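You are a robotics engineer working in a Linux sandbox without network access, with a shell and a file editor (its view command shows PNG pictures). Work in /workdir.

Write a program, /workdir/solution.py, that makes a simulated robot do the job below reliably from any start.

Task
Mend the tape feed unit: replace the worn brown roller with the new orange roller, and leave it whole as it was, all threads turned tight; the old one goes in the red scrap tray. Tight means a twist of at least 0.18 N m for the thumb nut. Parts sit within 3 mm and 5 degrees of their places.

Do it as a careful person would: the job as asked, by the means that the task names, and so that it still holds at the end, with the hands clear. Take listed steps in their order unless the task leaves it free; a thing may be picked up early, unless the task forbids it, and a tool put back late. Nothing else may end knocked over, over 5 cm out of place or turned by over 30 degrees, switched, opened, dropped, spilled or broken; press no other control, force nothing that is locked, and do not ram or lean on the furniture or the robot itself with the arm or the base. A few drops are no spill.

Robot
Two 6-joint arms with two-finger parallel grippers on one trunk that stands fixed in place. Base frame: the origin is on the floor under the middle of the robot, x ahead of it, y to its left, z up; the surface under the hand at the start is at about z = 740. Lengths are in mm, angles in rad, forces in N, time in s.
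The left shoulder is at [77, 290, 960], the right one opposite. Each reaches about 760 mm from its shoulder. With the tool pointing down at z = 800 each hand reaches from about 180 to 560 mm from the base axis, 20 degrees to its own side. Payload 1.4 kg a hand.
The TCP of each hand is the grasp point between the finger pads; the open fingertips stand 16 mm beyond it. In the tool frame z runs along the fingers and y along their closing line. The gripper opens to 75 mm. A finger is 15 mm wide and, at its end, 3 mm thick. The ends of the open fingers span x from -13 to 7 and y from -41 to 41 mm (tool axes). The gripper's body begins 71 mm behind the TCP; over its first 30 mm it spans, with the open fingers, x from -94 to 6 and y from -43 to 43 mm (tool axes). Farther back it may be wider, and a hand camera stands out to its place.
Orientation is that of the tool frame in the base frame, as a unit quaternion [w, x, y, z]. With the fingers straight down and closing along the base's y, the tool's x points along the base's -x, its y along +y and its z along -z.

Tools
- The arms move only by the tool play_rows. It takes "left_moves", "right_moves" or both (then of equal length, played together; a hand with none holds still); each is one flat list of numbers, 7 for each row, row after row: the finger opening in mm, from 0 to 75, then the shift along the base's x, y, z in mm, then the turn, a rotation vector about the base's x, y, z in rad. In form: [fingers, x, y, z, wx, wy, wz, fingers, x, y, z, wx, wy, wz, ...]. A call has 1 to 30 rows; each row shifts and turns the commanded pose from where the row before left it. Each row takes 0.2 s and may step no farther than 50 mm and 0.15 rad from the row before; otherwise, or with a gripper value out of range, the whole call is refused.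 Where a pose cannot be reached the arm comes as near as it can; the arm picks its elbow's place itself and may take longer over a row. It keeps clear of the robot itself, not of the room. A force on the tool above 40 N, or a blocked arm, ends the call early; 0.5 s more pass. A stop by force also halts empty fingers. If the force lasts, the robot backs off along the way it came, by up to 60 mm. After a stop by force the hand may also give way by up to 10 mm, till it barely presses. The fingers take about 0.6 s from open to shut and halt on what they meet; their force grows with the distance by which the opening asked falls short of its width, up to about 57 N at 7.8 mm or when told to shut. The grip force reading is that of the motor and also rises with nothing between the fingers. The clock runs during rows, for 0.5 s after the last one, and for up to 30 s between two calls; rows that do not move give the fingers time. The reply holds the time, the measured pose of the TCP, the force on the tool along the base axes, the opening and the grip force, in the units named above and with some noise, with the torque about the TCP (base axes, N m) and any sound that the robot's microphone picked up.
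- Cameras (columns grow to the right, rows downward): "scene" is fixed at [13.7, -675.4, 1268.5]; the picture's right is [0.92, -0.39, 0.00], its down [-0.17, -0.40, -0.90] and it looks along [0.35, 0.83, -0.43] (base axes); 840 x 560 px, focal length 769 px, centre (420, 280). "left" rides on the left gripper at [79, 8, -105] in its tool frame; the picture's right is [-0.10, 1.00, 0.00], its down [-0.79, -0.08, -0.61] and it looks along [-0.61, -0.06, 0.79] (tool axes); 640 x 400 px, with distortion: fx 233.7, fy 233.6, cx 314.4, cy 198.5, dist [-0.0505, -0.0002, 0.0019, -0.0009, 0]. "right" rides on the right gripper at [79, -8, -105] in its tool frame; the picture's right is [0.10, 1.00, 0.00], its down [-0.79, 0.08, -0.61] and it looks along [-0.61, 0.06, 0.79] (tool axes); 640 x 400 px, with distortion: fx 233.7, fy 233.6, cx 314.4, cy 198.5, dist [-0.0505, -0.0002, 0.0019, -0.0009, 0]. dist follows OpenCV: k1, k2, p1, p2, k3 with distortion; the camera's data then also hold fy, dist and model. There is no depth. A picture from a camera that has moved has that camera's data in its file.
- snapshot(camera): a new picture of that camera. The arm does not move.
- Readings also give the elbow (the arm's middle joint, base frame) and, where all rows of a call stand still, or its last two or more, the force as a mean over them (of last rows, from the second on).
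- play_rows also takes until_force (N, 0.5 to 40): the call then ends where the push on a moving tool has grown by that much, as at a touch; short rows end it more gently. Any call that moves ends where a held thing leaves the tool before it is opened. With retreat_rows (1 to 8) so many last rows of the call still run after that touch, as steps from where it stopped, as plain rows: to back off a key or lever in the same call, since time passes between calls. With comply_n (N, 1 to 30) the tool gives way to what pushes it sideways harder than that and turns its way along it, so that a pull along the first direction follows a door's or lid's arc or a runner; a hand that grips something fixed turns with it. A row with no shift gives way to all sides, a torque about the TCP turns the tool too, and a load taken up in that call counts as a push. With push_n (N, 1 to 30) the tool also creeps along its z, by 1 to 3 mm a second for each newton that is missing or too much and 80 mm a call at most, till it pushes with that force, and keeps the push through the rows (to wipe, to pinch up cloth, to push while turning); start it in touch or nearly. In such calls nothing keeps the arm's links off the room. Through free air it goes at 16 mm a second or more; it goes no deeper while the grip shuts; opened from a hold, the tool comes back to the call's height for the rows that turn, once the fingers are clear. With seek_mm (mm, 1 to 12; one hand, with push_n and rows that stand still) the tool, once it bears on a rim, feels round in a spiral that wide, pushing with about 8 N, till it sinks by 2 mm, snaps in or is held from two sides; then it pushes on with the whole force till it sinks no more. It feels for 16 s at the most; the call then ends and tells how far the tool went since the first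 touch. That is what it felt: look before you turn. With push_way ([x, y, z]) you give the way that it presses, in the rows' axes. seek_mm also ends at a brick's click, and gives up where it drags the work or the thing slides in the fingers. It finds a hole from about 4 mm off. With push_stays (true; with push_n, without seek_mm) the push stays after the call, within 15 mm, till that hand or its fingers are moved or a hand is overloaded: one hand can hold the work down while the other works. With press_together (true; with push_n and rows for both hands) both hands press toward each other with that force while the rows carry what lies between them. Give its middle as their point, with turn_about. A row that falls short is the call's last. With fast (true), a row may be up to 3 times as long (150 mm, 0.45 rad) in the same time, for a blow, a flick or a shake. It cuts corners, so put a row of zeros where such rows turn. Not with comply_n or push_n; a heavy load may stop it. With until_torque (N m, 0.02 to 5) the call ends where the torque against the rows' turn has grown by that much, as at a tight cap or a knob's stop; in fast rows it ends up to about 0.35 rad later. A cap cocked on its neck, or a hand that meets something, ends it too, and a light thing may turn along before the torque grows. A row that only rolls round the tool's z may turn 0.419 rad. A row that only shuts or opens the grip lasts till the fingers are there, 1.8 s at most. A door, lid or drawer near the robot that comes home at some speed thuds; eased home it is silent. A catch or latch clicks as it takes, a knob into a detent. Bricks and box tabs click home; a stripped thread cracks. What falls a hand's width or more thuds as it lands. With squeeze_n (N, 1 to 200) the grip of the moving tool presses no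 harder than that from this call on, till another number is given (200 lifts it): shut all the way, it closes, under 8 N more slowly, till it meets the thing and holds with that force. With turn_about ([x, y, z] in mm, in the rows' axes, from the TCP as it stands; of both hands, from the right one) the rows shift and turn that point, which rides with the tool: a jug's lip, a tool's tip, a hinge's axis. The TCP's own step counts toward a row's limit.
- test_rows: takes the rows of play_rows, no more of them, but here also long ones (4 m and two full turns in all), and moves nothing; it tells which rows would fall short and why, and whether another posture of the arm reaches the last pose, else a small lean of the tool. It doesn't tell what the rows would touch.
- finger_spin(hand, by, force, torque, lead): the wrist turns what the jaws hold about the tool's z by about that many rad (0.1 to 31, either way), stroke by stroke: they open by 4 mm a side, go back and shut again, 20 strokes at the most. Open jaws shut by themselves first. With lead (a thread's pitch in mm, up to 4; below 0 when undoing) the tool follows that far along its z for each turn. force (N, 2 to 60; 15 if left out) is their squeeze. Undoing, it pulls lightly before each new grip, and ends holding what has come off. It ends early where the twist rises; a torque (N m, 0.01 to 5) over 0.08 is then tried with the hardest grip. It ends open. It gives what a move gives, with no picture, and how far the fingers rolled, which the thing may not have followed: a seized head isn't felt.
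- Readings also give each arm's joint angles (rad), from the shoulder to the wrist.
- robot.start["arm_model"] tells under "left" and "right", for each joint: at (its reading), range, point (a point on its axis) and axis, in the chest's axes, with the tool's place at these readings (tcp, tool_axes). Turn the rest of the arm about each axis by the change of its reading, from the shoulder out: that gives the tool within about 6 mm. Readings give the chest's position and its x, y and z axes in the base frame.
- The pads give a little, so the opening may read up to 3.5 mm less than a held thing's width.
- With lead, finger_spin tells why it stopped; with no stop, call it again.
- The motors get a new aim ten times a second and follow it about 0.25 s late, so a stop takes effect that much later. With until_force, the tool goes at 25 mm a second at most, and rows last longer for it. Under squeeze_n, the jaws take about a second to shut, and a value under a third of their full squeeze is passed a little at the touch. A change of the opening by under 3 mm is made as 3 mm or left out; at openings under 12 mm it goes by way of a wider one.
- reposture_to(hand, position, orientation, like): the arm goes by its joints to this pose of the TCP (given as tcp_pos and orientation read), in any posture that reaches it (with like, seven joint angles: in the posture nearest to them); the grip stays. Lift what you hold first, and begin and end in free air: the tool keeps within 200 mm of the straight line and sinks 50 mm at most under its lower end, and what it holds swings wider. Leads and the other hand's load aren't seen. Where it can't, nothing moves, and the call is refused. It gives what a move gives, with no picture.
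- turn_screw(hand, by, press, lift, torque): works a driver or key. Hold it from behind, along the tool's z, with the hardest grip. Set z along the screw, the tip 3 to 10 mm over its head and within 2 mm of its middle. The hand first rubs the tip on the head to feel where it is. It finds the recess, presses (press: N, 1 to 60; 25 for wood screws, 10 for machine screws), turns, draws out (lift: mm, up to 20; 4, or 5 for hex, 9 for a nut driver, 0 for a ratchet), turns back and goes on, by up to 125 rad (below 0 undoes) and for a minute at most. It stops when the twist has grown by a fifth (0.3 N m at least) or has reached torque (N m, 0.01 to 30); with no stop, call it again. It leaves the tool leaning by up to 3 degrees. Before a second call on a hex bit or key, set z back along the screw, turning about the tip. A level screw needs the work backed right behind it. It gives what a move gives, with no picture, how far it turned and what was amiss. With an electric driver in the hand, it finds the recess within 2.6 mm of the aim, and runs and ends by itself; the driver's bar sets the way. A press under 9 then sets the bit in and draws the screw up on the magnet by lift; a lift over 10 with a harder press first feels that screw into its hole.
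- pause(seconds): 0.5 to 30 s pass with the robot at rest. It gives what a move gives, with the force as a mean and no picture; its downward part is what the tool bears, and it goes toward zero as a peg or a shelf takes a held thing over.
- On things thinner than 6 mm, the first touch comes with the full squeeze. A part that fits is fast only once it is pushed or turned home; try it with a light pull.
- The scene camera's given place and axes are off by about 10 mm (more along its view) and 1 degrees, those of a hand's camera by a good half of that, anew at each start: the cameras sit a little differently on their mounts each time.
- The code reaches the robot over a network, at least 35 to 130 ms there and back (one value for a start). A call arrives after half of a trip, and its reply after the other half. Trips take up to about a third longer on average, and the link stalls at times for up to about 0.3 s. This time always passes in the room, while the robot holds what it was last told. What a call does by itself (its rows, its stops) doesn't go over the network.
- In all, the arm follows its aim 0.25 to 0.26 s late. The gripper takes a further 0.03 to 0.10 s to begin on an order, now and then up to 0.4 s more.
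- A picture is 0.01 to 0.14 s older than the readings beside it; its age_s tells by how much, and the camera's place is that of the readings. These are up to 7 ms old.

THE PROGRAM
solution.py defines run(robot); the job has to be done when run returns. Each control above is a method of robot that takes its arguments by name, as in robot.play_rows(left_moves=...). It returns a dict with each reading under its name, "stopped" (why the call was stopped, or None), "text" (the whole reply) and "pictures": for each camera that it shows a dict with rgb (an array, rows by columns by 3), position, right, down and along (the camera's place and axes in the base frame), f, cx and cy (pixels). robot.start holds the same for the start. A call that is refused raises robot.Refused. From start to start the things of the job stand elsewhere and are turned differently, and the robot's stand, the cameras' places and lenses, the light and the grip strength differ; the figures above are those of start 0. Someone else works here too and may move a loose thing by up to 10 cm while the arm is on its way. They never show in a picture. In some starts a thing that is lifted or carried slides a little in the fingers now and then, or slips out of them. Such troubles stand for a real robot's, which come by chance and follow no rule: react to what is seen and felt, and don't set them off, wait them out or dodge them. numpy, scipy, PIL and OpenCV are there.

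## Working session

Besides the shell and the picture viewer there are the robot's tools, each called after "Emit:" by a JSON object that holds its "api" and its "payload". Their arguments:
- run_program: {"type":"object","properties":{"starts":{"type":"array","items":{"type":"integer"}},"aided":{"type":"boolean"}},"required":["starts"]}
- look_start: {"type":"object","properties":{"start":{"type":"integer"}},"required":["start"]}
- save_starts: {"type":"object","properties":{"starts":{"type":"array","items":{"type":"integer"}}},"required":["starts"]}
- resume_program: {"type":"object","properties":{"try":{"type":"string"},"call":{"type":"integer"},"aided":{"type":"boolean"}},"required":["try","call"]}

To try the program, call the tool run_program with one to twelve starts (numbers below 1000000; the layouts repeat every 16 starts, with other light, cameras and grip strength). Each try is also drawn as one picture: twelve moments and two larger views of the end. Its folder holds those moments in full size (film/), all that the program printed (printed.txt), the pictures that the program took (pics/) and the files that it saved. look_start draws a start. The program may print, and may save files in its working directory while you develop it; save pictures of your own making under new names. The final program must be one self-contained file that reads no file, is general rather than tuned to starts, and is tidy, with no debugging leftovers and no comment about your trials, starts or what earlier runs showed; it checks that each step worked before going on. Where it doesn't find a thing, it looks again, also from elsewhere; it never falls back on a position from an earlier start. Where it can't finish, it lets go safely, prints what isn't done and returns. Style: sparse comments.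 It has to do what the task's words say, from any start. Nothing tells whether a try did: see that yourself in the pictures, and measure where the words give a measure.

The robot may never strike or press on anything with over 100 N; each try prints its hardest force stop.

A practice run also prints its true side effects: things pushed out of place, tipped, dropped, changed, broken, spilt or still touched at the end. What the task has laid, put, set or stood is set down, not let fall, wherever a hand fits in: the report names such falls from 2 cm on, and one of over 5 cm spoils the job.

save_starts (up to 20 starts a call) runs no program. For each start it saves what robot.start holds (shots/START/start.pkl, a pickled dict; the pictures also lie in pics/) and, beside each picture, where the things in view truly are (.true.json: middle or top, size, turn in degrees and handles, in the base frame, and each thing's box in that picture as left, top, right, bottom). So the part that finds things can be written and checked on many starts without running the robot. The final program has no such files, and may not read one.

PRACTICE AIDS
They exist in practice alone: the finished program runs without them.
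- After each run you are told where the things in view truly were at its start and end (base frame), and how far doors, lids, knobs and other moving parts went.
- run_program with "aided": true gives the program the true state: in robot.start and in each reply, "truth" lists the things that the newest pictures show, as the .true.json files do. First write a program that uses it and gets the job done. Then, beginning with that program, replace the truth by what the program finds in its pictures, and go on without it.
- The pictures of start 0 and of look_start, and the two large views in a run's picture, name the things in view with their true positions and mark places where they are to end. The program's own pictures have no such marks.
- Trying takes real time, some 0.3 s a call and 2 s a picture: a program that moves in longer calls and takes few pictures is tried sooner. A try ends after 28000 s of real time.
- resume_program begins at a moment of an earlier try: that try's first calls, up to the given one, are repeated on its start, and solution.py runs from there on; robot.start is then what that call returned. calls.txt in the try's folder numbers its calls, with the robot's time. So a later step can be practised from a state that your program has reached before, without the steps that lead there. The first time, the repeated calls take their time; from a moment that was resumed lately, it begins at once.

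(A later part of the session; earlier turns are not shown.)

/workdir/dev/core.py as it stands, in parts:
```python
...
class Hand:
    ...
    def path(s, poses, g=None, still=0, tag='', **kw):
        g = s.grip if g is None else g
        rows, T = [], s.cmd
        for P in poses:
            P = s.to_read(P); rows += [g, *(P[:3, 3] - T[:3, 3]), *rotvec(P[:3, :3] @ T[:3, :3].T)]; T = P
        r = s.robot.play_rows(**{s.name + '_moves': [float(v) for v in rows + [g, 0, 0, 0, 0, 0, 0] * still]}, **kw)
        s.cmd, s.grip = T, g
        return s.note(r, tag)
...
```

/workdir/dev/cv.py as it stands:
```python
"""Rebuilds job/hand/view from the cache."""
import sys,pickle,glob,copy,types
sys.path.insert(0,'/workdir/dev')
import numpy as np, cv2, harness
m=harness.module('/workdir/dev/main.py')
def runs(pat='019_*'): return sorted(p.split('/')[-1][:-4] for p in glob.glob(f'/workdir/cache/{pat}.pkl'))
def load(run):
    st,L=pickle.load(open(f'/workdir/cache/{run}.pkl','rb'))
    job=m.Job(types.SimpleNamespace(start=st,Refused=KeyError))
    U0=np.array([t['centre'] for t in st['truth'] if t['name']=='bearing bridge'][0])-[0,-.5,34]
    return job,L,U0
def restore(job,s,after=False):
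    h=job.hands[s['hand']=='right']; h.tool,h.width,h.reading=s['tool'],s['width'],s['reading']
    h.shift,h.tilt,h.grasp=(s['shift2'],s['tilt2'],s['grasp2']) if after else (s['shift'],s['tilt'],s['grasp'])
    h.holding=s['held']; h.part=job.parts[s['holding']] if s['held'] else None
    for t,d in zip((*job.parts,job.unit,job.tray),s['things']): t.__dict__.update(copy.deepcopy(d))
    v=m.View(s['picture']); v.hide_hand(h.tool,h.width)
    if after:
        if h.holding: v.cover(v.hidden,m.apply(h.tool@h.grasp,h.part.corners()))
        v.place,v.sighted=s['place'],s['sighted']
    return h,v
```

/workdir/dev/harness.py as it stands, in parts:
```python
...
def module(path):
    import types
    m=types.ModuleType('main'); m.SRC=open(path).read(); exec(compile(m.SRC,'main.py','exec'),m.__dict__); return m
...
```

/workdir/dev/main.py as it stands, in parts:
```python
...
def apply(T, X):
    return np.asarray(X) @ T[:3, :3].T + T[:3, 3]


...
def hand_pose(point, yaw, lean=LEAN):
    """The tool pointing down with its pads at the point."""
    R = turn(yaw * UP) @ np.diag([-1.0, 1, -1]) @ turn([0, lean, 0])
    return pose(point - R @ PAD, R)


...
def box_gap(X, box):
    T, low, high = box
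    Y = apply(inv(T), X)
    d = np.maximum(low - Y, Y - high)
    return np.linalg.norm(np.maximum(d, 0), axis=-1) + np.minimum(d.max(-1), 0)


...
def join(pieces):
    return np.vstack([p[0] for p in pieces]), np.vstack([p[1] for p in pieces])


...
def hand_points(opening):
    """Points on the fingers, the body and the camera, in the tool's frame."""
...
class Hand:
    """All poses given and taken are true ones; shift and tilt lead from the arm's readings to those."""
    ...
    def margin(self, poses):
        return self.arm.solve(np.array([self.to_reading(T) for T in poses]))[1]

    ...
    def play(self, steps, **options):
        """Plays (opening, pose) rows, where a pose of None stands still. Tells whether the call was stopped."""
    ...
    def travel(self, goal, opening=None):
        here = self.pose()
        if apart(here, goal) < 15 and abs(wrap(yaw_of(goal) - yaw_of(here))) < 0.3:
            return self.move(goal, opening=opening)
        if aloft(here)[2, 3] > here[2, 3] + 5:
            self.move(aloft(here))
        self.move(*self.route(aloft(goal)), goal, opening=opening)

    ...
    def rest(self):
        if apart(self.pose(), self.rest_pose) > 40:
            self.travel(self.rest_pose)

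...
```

Emit:
{"api": "run_program", "payload": {"starts": [38,39,41,42,45,46,47,32,33,44], "aided": true}}

```text
start 38: the program ran to its end; ended at 530 s after 327 calls; force stops 0; side effects: none; picture: runs/020_start38/film.png
truly, at the start (base frame, mm): blue pinch roller middle [417.0, -53.0, 794.0], turned -90.0 degrees; orange roller middle [352.0, -196.0, 751.0], turned -86.0 degrees; bearing bridge middle [417.0, -37.0, 814.0], turned -90.0 degrees; thumb nut middle [417.0, 25.0, 826.0], turned -90.0 degrees; thumb nut middle [417.0, -99.0, 826.0], turned -90.0 degrees; worn brown roller middle [417.0, -20.0, 791.0], turned -90.0 degrees; red scrap tray inside top [467.0, 263.0, 744.0], turned -87.0 degrees; red scrap tray middle [467.0, 263.0, 757.0], turned -87.0 degrees
truly, at the end (base frame, mm): blue pinch roller middle [417.0, -53.0, 794.0], turned -90.0 degrees; orange roller middle [417.0, -20.0, 791.0], turned 4.0 degrees; bearing bridge middle [417.0, -37.0, 814.0], turned -90.0 degrees; thumb nut middle [417.0, 25.0, 826.0], turned -93.0 degrees; thumb nut middle [417.0, -99.0, 826.0], turned 162.0 degrees; worn brown roller middle [476.0, 264.0, 755.0], turned -91.0 degrees; red scrap tray inside top [472.0, 263.0, 744.0], turned -87.0 degrees; red scrap tray middle [472.0, 263.0, 757.0], turned -87.0 degrees
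Trying again: the bridge slipped out of the fingers.

start 39: the program ran to its end; ended at 519 s after 330 calls; force stops 0; side effects: none; picture: runs/020_start39/film.png
truly, at the start (base frame, mm): blue pinch roller middle [417.0, -3.0, 794.0], turned -90.0 degrees; orange roller middle [370.0, -294.0, 751.0], turned 101.0 degrees; bearing bridge middle [417.0, 13.0, 814.0], turned -90.0 degrees; thumb nut middle [417.0, 75.0, 826.0], turned -90.0 degrees; thumb nut middle [417.0, -49.0, 826.0], turned -90.0 degrees; worn brown roller middle [417.0, 30.0, 791.0], turned -90.0 degrees; red scrap tray inside top [467.0, 313.0, 744.0], turned -87.0 degrees; red scrap tray middle [467.0, 313.0, 757.0], turned -87.0 degrees; leaflet middle [687.0, -106.0, 873.0], turned -69.0 degrees
truly, at the end (base frame, mm): blue pinch roller middle [417.0, -3.0, 794.0], turned -90.0 degrees; orange roller middle [417.0, 30.0, 791.0], turned -169.0 degrees; bearing bridge middle [417.0, 13.0, 814.0], turned -90.0 degrees; thumb nut middle [417.0, 75.0, 826.0], turned -85.0 degrees; thumb nut middle [417.0, -49.0, 826.0], turned -68.0 degrees; worn brown roller middle [474.0, 316.0, 755.0], turned -94.0 degrees; red scrap tray inside top [468.0, 313.0, 744.0], turned -87.0 degrees; red scrap tray middle [468.0, 313.0, 757.0], turned -87.0 degrees

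start 41: the program ran to its end; ended at 577 s after 328 calls; force stops 0; side effects: none; picture: runs/020_start41/film.png
truly, at the start (base frame, mm): blue pinch roller middle [367.0, -53.0, 794.0], turned -90.0 degrees; orange roller middle [274.0, -220.0, 751.0], turned 95.0 degrees; bearing bridge middle [367.0, -37.0, 814.0], turned -90.0 degrees; thumb nut middle [367.0, 25.0, 826.0], turned -90.0 degrees; thumb nut middle [367.0, -99.0, 826.0], turned -90.0 degrees; worn brown roller middle [367.0, -20.0, 791.0], turned -90.0 degrees; red scrap tray inside top [417.0, 263.0, 744.0], turned -87.0 degrees; red scrap tray middle [417.0, 263.0, 757.0], turned -87.0 degrees; leaflet middle [642.0, -138.0, 873.0], turned -83.0 degrees
truly, at the end (base frame, mm): blue pinch roller middle [367.0, -53.0, 794.0], turned -90.0 degrees; orange roller middle [367.0, -20.0, 791.0], turned 124.0 degrees; bearing bridge middle [367.0, -37.0, 814.0], turned -90.0 degrees; thumb nut middle [367.0, 25.0, 826.0], turned 82.0 degrees; thumb nut middle [367.0, -99.0, 826.0], turned -130.0 degrees; worn brown roller middle [415.0, 264.0, 755.0], turned -91.0 degrees; red scrap tray inside top [417.0, 263.0, 744.0], turned -87.0 degrees; red scrap tray middle [417.0, 263.0, 757.0], turned -87.0 degrees; leaflet middle [642.0, -138.0, 873.0], turned -83.0 degrees

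start 42: the program ran to its end; ended at 556 s after 343 calls; force stops 0; side effects: none; picture: runs/020_start42/film.png
truly, at the start (base frame, mm): blue pinch roller middle [417.0, -53.0, 794.0], turned -90.0 degrees; orange roller middle [362.0, -219.0, 751.0], turned -71.0 degrees; bearing bridge middle [417.0, -37.0, 814.0], turned -90.0 degrees; thumb nut middle [417.0, 25.0, 826.0], turned -90.0 degrees; thumb nut middle [417.0, -99.0, 826.0], turned -90.0 degrees; worn brown roller middle [417.0, -20.0, 791.0], turned -90.0 degrees; red scrap tray inside top [467.0, 263.0, 744.0], turned -87.0 degrees; red scrap tray middle [467.0, 263.0, 757.0], turned -87.0 degrees; leaflet middle [616.0, -80.0, 873.0], turned -93.0 degrees
truly, at the end (base frame, mm): blue pinch roller middle [417.0, -53.0, 794.0], turned -90.0 degrees; orange roller middle [417.0, -20.0, 791.0], turned 16.0 degrees; bearing bridge middle [417.0, -37.0, 814.0], turned -90.0 degrees; thumb nut middle [417.0, 25.0, 826.0], turned -82.0 degrees; thumb nut middle [417.0, -99.0, 826.0], turned -27.0 degrees; worn brown roller middle [468.0, 267.0, 755.0], turned -90.0 degrees; red scrap tray inside top [467.0, 263.0, 744.0], turned -87.0 degrees; red scrap tray middle [467.0, 263.0, 757.0], turned -87.0 degrees

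start 45: the program ran to its end; ended at 985 s after 805 calls; force stops 0; side effects: none; picture: runs/020_start45/film.png
truly, at the start (base frame, mm): blue pinch roller middle [467.0, -103.0, 794.0], turned -90.0 degrees; orange roller middle [427.0, -425.0, 751.0], turned -115.0 degrees; bearing bridge middle [467.0, -87.0, 814.0], turned -90.0 degrees; thumb nut middle [467.0, -25.0, 826.0], turned -90.0 degrees; thumb nut middle [467.0, -149.0, 826.0], turned -90.0 degrees; worn brown roller middle [467.0, -70.0, 791.0], turned -90.0 degrees; red scrap tray inside top [517.0, 213.0, 744.0], turned -87.0 degrees; red scrap tray middle [517.0, 213.0, 757.0], turned -87.0 degrees
truly, at the end (base frame, mm): blue pinch roller middle [467.0, -103.0, 794.0], turned -90.0 degrees; orange roller middle [467.0, -70.0, 791.0], turned -25.0 degrees; bearing bridge middle [467.0, -87.0, 814.0], turned -90.0 degrees; thumb nut middle [361.0, -43.0, 748.0], turned -99.0 degrees; thumb nut middle [467.0, -149.0, 826.0], turned -173.0 degrees; worn brown roller middle [514.0, 209.0, 755.0], turned -103.0 degrees; red scrap tray inside top [517.0, 213.0, 744.0], turned -87.0 degrees; red scrap tray middle [517.0, 213.0, 757.0], turned -87.0 degrees
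Trying again: the thumb nut does not run down.
Trying again: the thumb nut does not run down.
Trying again: the thumb nut does not run down.
Trying again: the thumb nut does not run down.
Trying again: the thumb nut does not run down.
Trying again: the thumb nut does not run down.
Trying again: the thumb nut does not run down.
Trying again: the thumb nut does not run down.
Stopped, because too many setbacks. Not done: screw the first thumb nut tight; screw the second thumb nut tight.

start 46: the program ran to its end; ended at 626 s after 392 calls; force stops 0; side effects: none; picture: runs/020_start46/film.png
truly, at the start (base frame, mm): blue pinch roller middle [467.0, -3.0, 794.0], turned -90.0 degrees; orange roller middle [331.0, -33.0, 751.0], turned 159.0 degrees; bearing bridge middle [467.0, 13.0, 814.0], turned -90.0 degrees; thumb nut middle [467.0, 75.0, 826.0], turned -90.0 degrees; thumb nut middle [467.0, -49.0, 826.0], turned -90.0 degrees; worn brown roller middle [467.0, 30.0, 791.0], turned -90.0 degrees; red scrap tray inside top [517.0, 313.0, 744.0], turned -87.0 degrees; red scrap tray middle [517.0, 313.0, 757.0], turned -87.0 degrees; leaflet middle [680.0, -123.0, 873.0], turned -79.0 degrees
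truly, at the end (base frame, mm): blue pinch roller middle [467.0, -3.0, 794.0], turned -90.0 degrees; orange roller middle [467.0, 30.0, 791.0], turned 69.0 degrees; bearing bridge middle [467.0, 13.0, 814.0], turned -90.0 degrees; thumb nut middle [467.0, 75.0, 826.0], turned -86.0 degrees; thumb nut middle [467.0, -49.0, 826.0], turned 30.0 degrees; worn brown roller middle [520.0, 314.0, 755.0], turned -75.0 degrees; red scrap tray inside top [517.0, 313.0, 744.0], turned -87.0 degrees; red scrap tray middle [517.0, 313.0, 757.0], turned -87.0 degrees

start 47: the program ran to its end; ended at 266 s after 178 calls; force stops 0; side effects: none; picture: runs/020_start47/film.png
truly, at the start (base frame, mm): blue pinch roller middle [367.0, 47.0, 794.0], turned -90.0 degrees; orange roller middle [215.0, 18.0, 751.0], turned -36.0 degrees; bearing bridge middle [367.0, 63.0, 814.0], turned -90.0 degrees; thumb nut middle [367.0, 125.0, 826.0], turned -90.0 degrees; thumb nut middle [367.0, 1.0, 826.0], turned -90.0 degrees; worn brown roller middle [367.0, 80.0, 791.0], turned -90.0 degrees; red scrap tray inside top [417.0, 363.0, 744.0], turned -87.0 degrees; red scrap tray middle [417.0, 363.0, 757.0], turned -87.0 degrees; leaflet middle [656.0, 37.0, 873.0], turned -79.0 degrees
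truly, at the end (base frame, mm): blue pinch roller middle [367.0, 47.0, 794.0], turned -90.0 degrees; orange roller middle [215.0, 18.0, 751.0], turned -36.0 degrees; bearing bridge middle [306.0, 246.0, 744.0], turned -89.0 degrees; thumb nut middle [265.0, 111.0, 748.0], turned -61.0 degrees; thumb nut middle [310.0, -72.0, 748.0], turned -94.0 degrees; worn brown roller middle [413.0, 376.0, 755.0], turned -75.0 degrees; red scrap tray inside top [416.0, 363.0, 744.0], turned -87.0 degrees; red scrap tray middle [416.0, 363.0, 757.0], turned -87.0 degrees
Trying again: the left hand fell short.
Trying again: the left hand fell short.
Trying again: the left hand fell short.
Trying again: the left hand fell short.
Trying again: the left hand fell short.
Trying again: the left hand fell short.
Trying again: the left hand fell short.
Trying again: the left hand fell short.
Stopped, because too many setbacks. Not done: put the orange roller on; put the bridge back; screw the first thumb nut tight; screw the second thumb n

start 32: the program ran to its end; ended at 604 s after 367 calls; force stops 0; side effects: none; picture: runs/020_start32/film.png
truly, at the start (base frame, mm): blue pinch roller middle [367.0, -53.0, 794.0], turned -90.0 degrees; orange roller middle [273.0, 4.0, 751.0], turned 21.0 degrees; bearing bridge middle [367.0, -37.0, 814.0], turned -90.0 degrees; thumb nut middle [367.0, 25.0, 826.0], turned -90.0 degrees; thumb nut middle [367.0, -99.0, 826.0], turned -90.0 degrees; worn brown roller middle [367.0, -20.0, 791.0], turned -90.0 degrees; red scrap tray inside top [417.0, 263.0, 744.0], turned -87.0 degrees; red scrap tray middle [417.0, 263.0, 757.0], turned -87.0 degrees; leaflet middle [566.0, -109.0, 873.0], turned -94.0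 degrees
truly, at the end (base frame, mm): blue pinch roller middle [367.0, -53.0, 794.0], turned -90.0 degrees; orange roller middle [367.0, -20.0, 791.0], turned 21.0 degrees; bearing bridge middle [367.0, -36.0, 814.0], turned -90.0 degrees; thumb nut middle [367.0, 25.0, 826.0], turned -77.0 degrees; thumb nut middle [367.0, -99.0, 826.0], turned -21.0 degrees; worn brown roller middle [415.0, 267.0, 755.0], turned -89.0 degrees; red scrap tray inside top [417.0, 263.0, 744.0], turned -87.0 degrees; red scrap tray middle [417.0, 263.0, 757.0], turned -87.0 degrees; leaflet middle [566.0, -109.0, 873.0], turned -94.0 degrees
Trying again: the thumb nut slipped out of the fingers.

start 33: the program ran to its end; ended at 574 s after 361 calls; force stops 0; side effects: none; picture: runs/020_start33/film.png
truly, at the start (base frame, mm): blue pinch roller middle [467.0, -3.0, 794.0], turned -90.0 degrees; orange roller middle [363.0, -53.0, 751.0], turned -35.0 degrees; bearing bridge middle [467.0, 13.0, 814.0], turned -90.0 degrees; thumb nut middle [467.0, 75.0, 826.0], turned -90.0 degrees; thumb nut middle [467.0, -49.0, 826.0], turned -90.0 degrees; worn brown roller middle [467.0, 30.0, 791.0], turned -90.0 degrees; red scrap tray inside top [517.0, 313.0, 744.0], turned -87.0 degrees; red scrap tray middle [517.0, 313.0, 757.0], turned -87.0 degrees; leaflet middle [709.0, 56.0, 873.0], turned -89.0 degrees
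truly, at the end (base frame, mm): blue pinch roller middle [467.0, -3.0, 794.0], turned -90.0 degrees; orange roller middle [467.0, 30.0, 791.0], turned -125.0 degrees; bearing bridge middle [467.0, 13.0, 814.0], turned -90.0 degrees; thumb nut middle [467.0, 75.0, 826.0], turned 14.0 degrees; thumb nut middle [467.0, -49.0, 826.0], turned 26.0 degrees; worn brown roller middle [516.0, 314.0, 755.0], turned -75.0 degrees; red scrap tray inside top [517.0, 313.0, 744.0], turned -87.0 degrees; red scrap tray middle [517.0, 313.0, 757.0], turned -87.0 degrees
Trying again: the bridge slipped out of the fingers.

start 44: the program ran to its end; ended at 967 s after 812 calls; force stops 0; side effects: none; picture: runs/020_start44/film.png
truly, at the start (base frame, mm): blue pinch roller middle [467.0, -153.0, 794.0], turned -90.0 degrees; orange roller middle [453.0, -289.0, 751.0], turned 117.0 degrees; bearing bridge middle [467.0, -137.0, 814.0], turned -90.0 degrees; thumb nut middle [467.0, -75.0, 826.0], turned -90.0 degrees; thumb nut middle [467.0, -199.0, 826.0], turned -90.0 degrees; worn brown roller middle [467.0, -120.0, 791.0], turned -90.0 degrees; red scrap tray inside top [517.0, 163.0, 744.0], turned -87.0 degrees; red scrap tray middle [517.0, 163.0, 757.0], turned -87.0 degrees; leaflet middle [641.0, -170.0, 873.0], turned -84.0 degrees
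truly, at the end (base frame, mm): blue pinch roller middle [467.0, -153.0, 794.0], turned -90.0 degrees; orange roller middle [467.0, -120.0, 791.0], turned -107.0 degrees; bearing bridge middle [467.0, -137.0, 814.0], turned -90.0 degrees; thumb nut middle [361.0, -90.0, 748.0], turned -84.0 degrees; thumb nut middle [467.0, -199.0, 826.0], turned 176.0 degrees; worn brown roller middle [517.0, 162.0, 755.0], turned -105.0 degrees; red scrap tray inside top [517.0, 163.0, 744.0], turned -87.0 degrees; red scrap tray middle [517.0, 163.0, 757.0], turned -87.0 degrees; leaflet middle [641.0, -170.0, 873.0], turned -84.0 degrees
Trying again: the thumb nut does not run down.
Trying again: the thumb nut does not run down.
Trying again: the thumb nut does not run down.
Trying again: the thumb nut does not run down.
Trying again: the thumb nut does not run down.
Trying again: the thumb nut does not run down.
Trying again: the thumb nut does not run down.
Trying again: the thumb nut does not run down.
Stopped, because too many setbacks. Not done: screw the first thumb nut tight; screw the second thumb nut tight.
```

```bash
cd /workdir; f=runs/020_start45/details.txt; n=$(grep -n 'Trying' $f | head -1 | cut -d: -f1); sed -n $((n-36)),$((n+8))p $f | cut -c1-175; echo 47; f=runs/020_start47/details.txt; n=$(grep -n 'Trying' $f | head -1 | cut -d: -f1); sed -n $((n-8)),$((n+9))p $f | cut -c1-220
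```

```text
#278 417.4 r shut<run_down pad [ 462.3 -152.8  829.6] yaw 130 F [4.7 2.3 3.2] tq 0.01 g 25.0  
#279 418.8 r run_down<screw_on pad [ 462.9 -150.4  830.3] yaw 82 F [-5.6 -0.7 -1.3] tq -0.15 g 24.6 stopped in row 3 (right hand): the torque grew by the amount asked; the com
#280 420.6 r run_down<screw_on pad [ 462.5 -153.6  832.7] yaw 131 F [-3.8 -1.7  0.6] tq -0.04 g 39.7  
#281 look look_at_unit<run_down<screw_on unit 0.95(0.91)/0.94 sighted True shift [-2.  -0.8  2.8] [-1.4  0.3  2.7]
     lift 1.75 nut 0.91(0.89)/1.00 err [0.  0.5 1.7] tilt 0/0
#282 422.8 r shut<run_down pad [ 462.5 -154.5  831.6] yaw 131 F [-6.1 -1.9  0.1] tq 0.0 g 24.6  
#283 423.7 r run_down<screw_on pad [ 462.  -153.   831.8] yaw 122 F [-7.4 -1.3 -1.1] tq -0.2 g 25.0 stopped in row 2 (right hand): the torque grew by the amount asked; the com
#284 425.5 r run_down<screw_on pad [ 462.7 -154.3  832.9] yaw 130 F [ 2.5  0.4 -0.2] tq -0.04 g 39.7  
#285 look look_at_unit<run_down<screw_on unit 0.94(0.89)/0.93 sighted True shift [-1.8 -2.4  2.1] [-1.3  0.2  2.5]
     lift 1.7 nut 0.90(0.88)/1.00 err [0.  0.5 1.7] tilt 0/0
#286 427.3 r shut<run_down pad [ 464.1 -155.5  832.5] yaw 131 F [5.8 1.7 3.1] tq -0.02 g 25.0  
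#287 428.3 r run_down<screw_on pad [ 464.2 -156.5  832.3] yaw 117 F [-9.4 -2.6 -0.9] tq -0.11 g 24.6 stopped in row 3 (right hand): the torque grew by the amount asked; the co
#288 429.5 r run_down<screw_on pad [ 462.5 -153.4  833. ] yaw 130 F [-7.1 -2.3 -1.1] tq -0.07 g 39.7  
#289 look look_at_unit<run_down<screw_on unit 0.95(0.91)/0.95 sighted True shift [-0.9 -3.1  2.4] [-1.4  0.2  2.5]
     lift 1.63 nut 0.95(0.92)/1.00 err [0.  0.5 1.6] tilt 0/0
#290 431.0 r shut<run_down pad [ 462.6 -153.5  832.3] yaw 130 F [ 2.1 -0.3  0.2] tq -0.01 g 25.0  
#291 432.2 r run_down<screw_on pad [ 462.4 -152.6  832.4] yaw 113 F [-5.9 -0.9  0.4] tq -0.09 g 24.3 stopped in row 3 (right hand): the torque grew by the amount asked; the co
#292 433.8 r run_down<screw_on pad [ 461.8 -153.4  834.1] yaw 131 F [-5.5 -0.5 -0.1] tq -0.05 g 40.3  
#293 look look_at_unit<run_down<screw_on unit 0.97(0.93)/0.95 sighted True shift [-2.2 -0.5  2.4] [-1.5  0.1  2.8]
     lift 1.73 nut 0.94(0.93)/1.00 err [0.  0.5 1.7] tilt 0/0
#294 435.8 r shut<run_down pad [ 462.1 -153.3  833.7] yaw 131 F [5.1 2.4 1.1] tq 0.0 g 25.0  
#295 436.8 r run_down<screw_on pad [ 462.1 -152.8  834. ] yaw 117 F [-6.5 -0.6 -0.1] tq -0.15 g 24.6 stopped in row 3 (right hand): the torque grew by the amount asked; the co
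#296 438.4 r run_down<screw_on pad [ 462.4 -152.9  832.5] yaw 130 F [-6.6 -0.7 -0.6] tq -0.04 g 39.7  
#297 look look_at_unit<run_down<screw_on unit 0.95(0.91)/0.95 sighted True shift [-2.3 -0.8  2.4] [-1.4  0.1  2.8]
     lift 1.65 nut 0.92(0.90)/1.00 err [0.  0.5 1.7] tilt 0/0
#298 440.4 r shut<run_down pad [ 462.3 -153.5  831.2] yaw 130 F [-4.  -1.2 -0.3] tq 0.02 g 25.0  
#299 441.4 r run_down<screw_on pad [ 462.7 -153.7  831.1] yaw 121 F [-6.1 -1.4  0.3] tq -0.18 g 24.6 stopped in row 2 (right hand): the torque grew by the amount asked; the co
#300 442.5 r run_down<screw_on pad [ 461.9 -153.2  833.3] yaw 131 F [-5.4 -1.8 -0.6] tq -0.09 g 39.7  
#301 look look_at_unit<run_down<screw_on unit 0.96(0.92)/0.94 sighted True shift [-2.1 -1.8  2.6] [-1.5  0.   2.6]
     lift 1.91 nut 0.94(0.93)/1.00 err [0.  0.5 1.9] tilt 0/0
#302 444.2 r shut<run_down pad [ 462.5 -153.6  833.9] yaw 131 F [5.3 1.3 3.4] tq -0.04 g 25.0  
#303 445.2 r run_down<screw_on pad [ 462.1 -153.   833.6] yaw 118 F [-8.5 -3.  -0.2] tq -0.16 g 24.6 stopped in row 3 (right hand): the torque grew by the amount asked; the co
#304 446.8 r run_down<screw_on pad [ 461.9 -153.   834.2] yaw 130 F [-7.9 -1.1  0.7] tq -0.08 g 39.7  
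#305 look look_at_unit<run_down<screw_on unit 0.96(0.92)/0.95 sighted True shift [-2.6 -0.6  2.4] [-1.5  0.   2.7]
     lift 1.84 nut 0.94(0.93)/1.00 err [0.  0.5 1.8] tilt 0/0
#306 447.7 r release<run_down pad [ 461.9 -151.6  834.2] yaw 131 F [-5.9 -1.1 -0.6] tq -0.03 g 39.7  
Trying again: the thumb nut does not run down.
#307 448.9 r move<recover pad [ 461.3 -152.1  864.4] yaw 131 F [-0.9  0.6 -2.6] tq -0.05 g 39.7  
#308 449.7 r move<travel pad [ 461.8 -153.3  865.6] yaw 131 F [ 7.6  2.9 -0.3] tq 0.06 g 39.7  
#309 look look_at_unit<reach_in<run_down unit 0.99(0.98)/0.94 sighted True shift [-1.8  0.2  1.2] [-1.5  0.3  2.9]
#310 450.6 r move<reach_in pad [ 462.2 -153.9  858.8] yaw 131 F [1.5 1.4 1.3] tq 0.04 g 39.7  
#311 look look_at_unit<reach_in<run_down unit 0.97(0.95)/0.94 sighted True shift [-1.8 -0.8  2.1] [-1.5  0.4  2.8]
#312 451.9 r move<reach_in pad [ 461.4 -152.6  838.7] yaw 131 F [ 0.5 -0.8  2.1] tq 0.03 g 39.7  
     lift 1.57 nut 0.92(0.91)/1.00 err [0.  0.5 1.6] tilt 0/0
#313 453.4 r shut<run_down pad [ 462.1 -153.   833. ] yaw 130 F [-6.4 -2.5 -0.2] tq 0.0 g 25.0  
47
Done: put the worn roller in the scrap tray.
#142 232.6 l move<travel pad [225.5  12.7 862. ] yaw -90 F [-1.6  2.5 -0.1] tq -0.02 g 46.2  
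#143 look find<close_in<pick unit 0.31(0.29)/0.50 unit 0.97(0.94)/0.50 sighted True shift [29.5 25.  -7.8] [0.2 7.5 2.3]
     spot orange roller True roll 1.00(0.95)/1.00 [-150.3  -45.4  -38.6] err [1.7 0.1 1.4] tilt 0/0
#144 234.0 l move<travel pad [227.1  18.  797.2] yaw -90 F [0.1 0.4 3.3] tq 0.02 g 46.2  row 3 (row 3: the arm would meet the robot's body; short by 17.0 mm and 0.0 rad)
#145 look close_in<pick<fetch unit 0.87(0.84)/0.52 unit 0.87(0.85)/0.52 sighted True shift [31.7 24.5 -6.2] [0.4 7.8 1.9]
     spot orange roller True roll 1.00(0.96)/1.00 [-150.1  -44.9  -38.7] err [1.9 0.6 1.3] tilt 0/0
#146 234.9 l move<close_in pad [228.5  18.1 798.8] yaw -91 F [-1.2  0.7  2.3] tq -0.03 g 46.2  row 1 (row 1: the arm would meet the robot's body; short by 8.0 mm and 0.0 rad)
Trying again: the left hand fell short.
#147 236.5 l move<recover pad [227.4  19.2 863.5] yaw -91 F [ 0.4 -0.6 -1.8] tq -0.04 g 46.2  
#148 237.3 l move<travel pad [224.7  17.3 865.4] yaw -90 F [ 2.1 -3.5  0.1] tq -0.06 g 46.2  
#149 look find<close_in<pick unit 0.97(0.95)/0.50 sighted True shift [32.5 26.7 -7.9] [0.3 7.7 2.2]
     spot orange roller True [13] roll 1.00(0.93)/1.00 roll 0.47(0.43)/1.00 roll 0.46(0.43)/1.00 [-150.5  -44.8  -37.8] err [1.5 0.7 2.2] tilt 0/0
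#150 238.7 l move<travel pad [227.2  17.7 804.5] yaw -90 F [-1.3 -0.3  1.8] tq -0.01 g 46.2  row 3 (row 3: the arm would meet the robot's body; short by 24.0 mm and 0.0 rad)
#151 look close_in<pick<fetch unit 0.90(0.87)/0.52 sighted True shift [31.4 25.1 -6.5] [0.2 7.9 1.4]
     spot orange roller True roll 1.00(0.96)/1.00 [-150.   -45.6  -39.7] err [ 2.  -0.1  0.3] tilt 0/0
#152 239.6 l move<close_in pad [225.5  15.9 805.8] yaw -90 F [-0.7 -0.1  1.8] tq 0.01 g 46.2  row 1 (row 1: the arm would meet the robot's body; short by 8.0 mm and 0.0 rad)
Trying again: the left hand fell short.
```

```bash
cd /workdir && python3 - <<'E'
import re,glob,numpy as np
for f in sorted(glob.glob('runs/019_start*/printed.txt')+glob.glob('runs/020_start*/details.txt')):
    seq=[]; out=[]; lift=None; short=0
    for l in open(f):
        g=re.match(r'\s+lift (\S+)',l)
        if g: lift=g[1]
        short+='short by' in l
        g=re.match(r'#(\d+) \S+ ([lr]) (\S+) pad .* tq (\S+)',l)
        if not g: continue
        if g[3]=='move<tighten': fr=float(g[4])
        if g[3].startswith('tighten'): seq.append(float(g[4])-fr)
        elif seq: out.append(f"lift {lift} max {max(seq):.2f} med {np.median(seq[2:]):.2f} min {min(seq[2:]):.2f}"); seq=[]
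    print(f[5:16],short,' | '.join(out))
E
cp solution.py dev/wrapper.py; cat solution.py; cat > solution.py <<'E'
import sys
sys.path.insert(0,'/workdir/dev')
import harness, numpy as np, re
def run(robot):
    m=harness.module('/workdir/dev/main.py'); f=open('details.txt','w')
    h=m.Hand(robot,'left'); r=m.Hand(robot,'right'); r.rest(); h.play([(46,None)]*3)
    first=True
    for y in (0,130,260):
      for yaw,lean in ((-135,-15),(-90,-15),(-45,-15),(0,-15),(45,-15),(0,15),(0,-45),(-90,15)):
        A=m.hand_pose(np.array([290,y,865.]),np.radians(yaw),np.radians(lean))
        if h.margin([A])[0]<.05: continue
        h.travel(A); h.aim=h.reading; row=[]
        for x in (170,190,210,230,250):
            B=m.hand_pose(np.array([x,y,865.]),np.radians(yaw),np.radians(lean))
            rows=[46,*(B[:3,3]-A[:3,3]),0,0,0]+[46,0,0,-10,0,0,0]*12
            t=robot.test_rows(left_moves=[float(v) for v in rows])
            if first: print(t.keys(),t['text'][:600]); first=False
            g=re.search(r'row (\d+): ([^;]*)',t['text'])
            row.append('ok' if not g else f"{865-10*(int(g[1])-1)}{'B' if 'body' in g[2] else 'j'}")
        print(y,yaw,lean,row,file=f,flush=True)
E
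```

```text
019_start10 9 
019_start11 0 lift 1.23 max 0.47 med 0.33 min 0.13 | lift 0.3 max 0.52 med 0.40 min 0.17
019_start13 0 
019_start14 0 lift 1.23 max 0.48 med 0.35 min 0.17 | lift -0.07 max 0.46 med 0.28 min 0.16
019_start2/ 0 lift 0.38 max 0.51 med 0.27 min 0.18 | lift 0.11 max 0.38 med 0.27 min 0.14
019_start3/ 0 lift 0.51 max 0.59 med 0.38 min 0.18 | lift -0.08 max 0.48 med 0.39 min 0.17
019_start4/ 0 lift 0.53 max 0.42 med 0.24 min 0.08 | lift 0.45 max 0.39 med 0.29 min 0.11
019_start5/ 3 lift 1.48 max 0.48 med 0.36 min 0.20 | lift 0.2 max 0.40 med 0.31 min 0.12
019_start6/ 0 lift 1.45 max 0.52 med 0.31 min 0.21
019_start7/ 7 
019_start8/ 1 lift 1.41 max 0.48 med 0.34 min 0.12 | lift 0.49 max 0.43 med 0.32 min 0.17
019_start9/ 2 
020_start32 0 lift 0.05 max 0.42 med 0.24 min 0.09 | lift 0.32 max 0.37 med 0.28 min 0.12
020_start33 0 lift 0.99 max 0.45 med 0.28 min 0.19 | lift 0.26 max 0.45 med 0.34 min 0.18
020_start38 0 lift 1.47 max 0.46 med 0.29 min 0.20 | lift 0.36 max 0.40 med 0.26 min 0.17
020_start39 0 lift -0.38 max 0.51 med 0.37 min 0.05 | lift 0.46 max 0.42 med 0.34 min 0.17
020_start41 0 lift 1.11 max 0.34 med 0.27 min 0.16 | lift 0.42 max 0.45 med 0.27 min 0.14
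020_start42 0 lift 1.18 max 0.46 med 0.33 min 0.18 | lift 0.34 max 0.44 med 0.36 min 0.14
020_start44 0 
020_start45 0 
020_start46 0 lift 1.12 max 0.37 med 0.27 min 0.13 | lift 0.24 max 0.42 med 0.29 min 0.07
020_start47 10 
import sys; sys.path.insert(0,'/workdir/dev')
import harness
def run(robot): harness.go(robot)
```

Emit:
{"api": "run_program", "payload": {"starts": [47]}}

```text
start 47: the program ran to its end; ended at 71 s after 140 calls; force stops 0; side effects: none; picture: runs/021_start47/film.png
truly, at the start (base frame, mm): blue pinch roller middle [367.0, 47.0, 794.0], turned -90.0 degrees; orange roller middle [215.0, 18.0, 751.0], turned -36.0 degrees; bearing bridge middle [367.0, 63.0, 814.0], turned -90.0 degrees; thumb nut middle [367.0, 125.0, 826.0], turned -90.0 degrees; thumb nut middle [367.0, 1.0, 826.0], turned -90.0 degrees; worn brown roller middle [367.0, 80.0, 791.0], turned -90.0 degrees; red scrap tray inside top [417.0, 363.0, 744.0], turned -87.0 degrees; red scrap tray middle [417.0, 363.0, 757.0], turned -87.0 degrees; leaflet middle [656.0, 37.0, 873.0], turned -79.0 degrees
truly, at the end (base frame, mm): blue pinch roller middle [367.0, 47.0, 794.0], turned -90.0 degrees; orange roller middle [215.0, 18.0, 751.0], turned -36.0 degrees; bearing bridge middle [367.0, 63.0, 814.0], turned -90.0 degrees; thumb nut middle [367.0, 125.0, 826.0], turned -90.0 degrees; thumb nut middle [367.0, 1.0, 826.0], turned -90.0 degrees; worn brown roller middle [367.0, 80.0, 791.0], turned -90.0 degrees; red scrap tray inside top [417.0, 363.0, 744.0], turned -87.0 degrees; red scrap tray middle [417.0, 363.0, 757.0], turned -87.0 degrees; leaflet middle [656.0, 37.0, 873.0], turned -79.0 degrees
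dict_keys(['stopped', 'text', 'left hand would fall short', 'pictures']) left hand would fall short: row 1, 2, 3, 4, 5, 6, 7, 8, 9, 10, 11, 12, 13 (row 1: the arm would meet the robot's body; short by 7.0 mm and 0.0 rad; no clear posture reaches the last pose from here)
```

```bash
cd /workdir && cp dev/wrapper.py solution.py && cat runs/021_start47/details.txt; grep -h 'short by' runs/019_start{8,9}/printed.txt | cut -c1-220; cat > dev/t26.py <<'E'
from cv import *
for l in open('/workdir/runs/021_start47/details.txt'):
    y,yaw,lean=map(int,l.split()[:3]); row=eval(l[l.index('['):]); out=[]
    for x,r in zip((170,190,210,230,250),row):
        if r[-1]=='j': continue
        z=745 if r=='ok' else int(r[:-1]); X=m.apply(m.hand_pose(np.array([x,y,z]),np.radians(yaw),np.radians(lean)),m.hand_points(46))
        out.append(f"{r}:{m.box_gap(X,(np.eye(4),(-300,-600,0),(150,600,865))).min():.0f}")
    print(y,yaw,lean,*out)
E
cd dev; python3 t26.py
```

```text
0 -135 -15 ['865B', '845B', '805B', '785B', 'ok']
0 -90 -15 ['865B', '865B', '795B', 'ok', 'ok']
0 -45 -15 ['865B', '845B', '795B', '765B', '755B']
0 0 -15 ['855B', '785B', '765B', '765B', '765B']
0 45 -15 ['865B', '845B', '805B', '765B', '765B']
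0 0 15 ['855B', 'ok', 'ok', 'ok', 'ok']
0 0 -45 ['855B', '835B', '835B', '835B', '835B']
0 -90 15 ['865B', '845B', '785B', 'ok', 'ok']
130 -135 -15 ['865B', '845B', '805B', '785B', 'ok']
130 -90 -15 ['865B', '855B', '795B', 'ok', 'ok']
130 -45 -15 ['865B', '835B', '795B', '765B', '755B']
130 0 -15 ['855B', '785B', '765B', '765B', '765B']
130 45 -15 ['865B', '845B', '795B', '765B', '765B']
130 0 15 ['855B', 'ok', 'ok', 'ok', 'ok']
130 0 -45 ['855B', '835B', '835B', '835B', '835B']
130 -90 15 ['865B', '845B', '785B', 'ok', 'ok']
260 -90 -15 ['865B', '855B', '795B', 'ok', 'ok']
260 -45 -15 ['865B', '865B', '795B', '765B', '755B']
260 0 -15 ['865B', '865B', '865B', '865B', '865B']
260 45 -15 ['865B', '845B', '795B', '765B', '765B']
260 0 15 ['865B', 'ok', 'ok', 'ok', 'ok']
260 0 -45 ['865B', '865B', '865B', '865B', '865B']
260 -90 15 ['865B', '845B', '805B', 'ok', 'ok']
#97 193.8 r move<travel pad [407.7  90.  860.9] yaw 90 F [ 1.4  1.9 -2.6] tq 0.03 g 25.7  row 6 (row 6: joint 4 at its end (1 is at the shoulder); short by 16.0 mm and 0.0 rad)
#260 349.6 r move<travel pad [352.3 149.7 863.9] yaw 90 F [-2.2 -4.4 -0.6] tq 0.07 g 25.7  row 6 (row 6: the arm can't take that pose from this posture; short by 11.0 mm and 0.0 rad)
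#320 410.8 r move<travel pad [350.7 147.3 860.4] yaw 90 F [-0.7 -0.6 -2.5] tq 0.06 g 25.7  row 6 (row 6: the arm can't take that pose from this posture; short by 10.0 mm and 0.0 rad)
0 -135 -15 865B:-2 845B:6 805B:7 785B:3 ok:17
0 -90 -15 865B:-6 865B:13 795B:6 ok:26 ok:46
0 -45 -15 865B:-2 845B:8 795B:-3 765B:-26 755B:-10
0 0 -15 855B:10 785B:-13 765B:-33 765B:-33 765B:-22
0 45 -15 865B:-2 845B:8 805B:5 765B:-26 765B:-6
0 0 15 855B:12 ok:-4 ok:-1 ok:7 ok:27
0 0 -45 855B:-14 835B:-34 835B:-34 835B:-34 835B:-34
0 -90 15 865B:-6 845B:5 785B:6 ok:26 ok:46
130 -135 -15 865B:-2 845B:6 805B:7 785B:3 ok:17
130 -90 -15 865B:-6 855B:11 795B:6 ok:26 ok:46
130 -45 -15 865B:-2 835B:4 795B:-3 765B:-26 755B:-10
130 0 -15 855B:10 785B:-13 765B:-33 765B:-33 765B:-22
130 45 -15 865B:-2 845B:8 795B:-3 765B:-26 765B:-6
130 0 15 855B:12 ok:-4 ok:-1 ok:7 ok:27
130 0 -45 855B:-14 835B:-34 835B:-34 835B:-34 835B:-34
130 -90 15 865B:-6 845B:5 785B:6 ok:26 ok:46
260 -90 -15 865B:-6 855B:11 795B:6 ok:26 ok:46
260 -45 -15 865B:-2 865B:15 795B:-3 765B:-26 755B:-10
260 0 -15 865B:13 865B:32 865B:51 865B:67 865B:67
260 45 -15 865B:-2 845B:8 795B:-3 765B:-26 765B:-6
260 0 15 865B:12 ok:-4 ok:-1 ok:7 ok:27
260 0 -45 865B:-4 865B:-4 865B:-4 865B:-4 865B:-4
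260 -90 15 865B:-6 845B:5 805B:6 ok:26 ok:46
```

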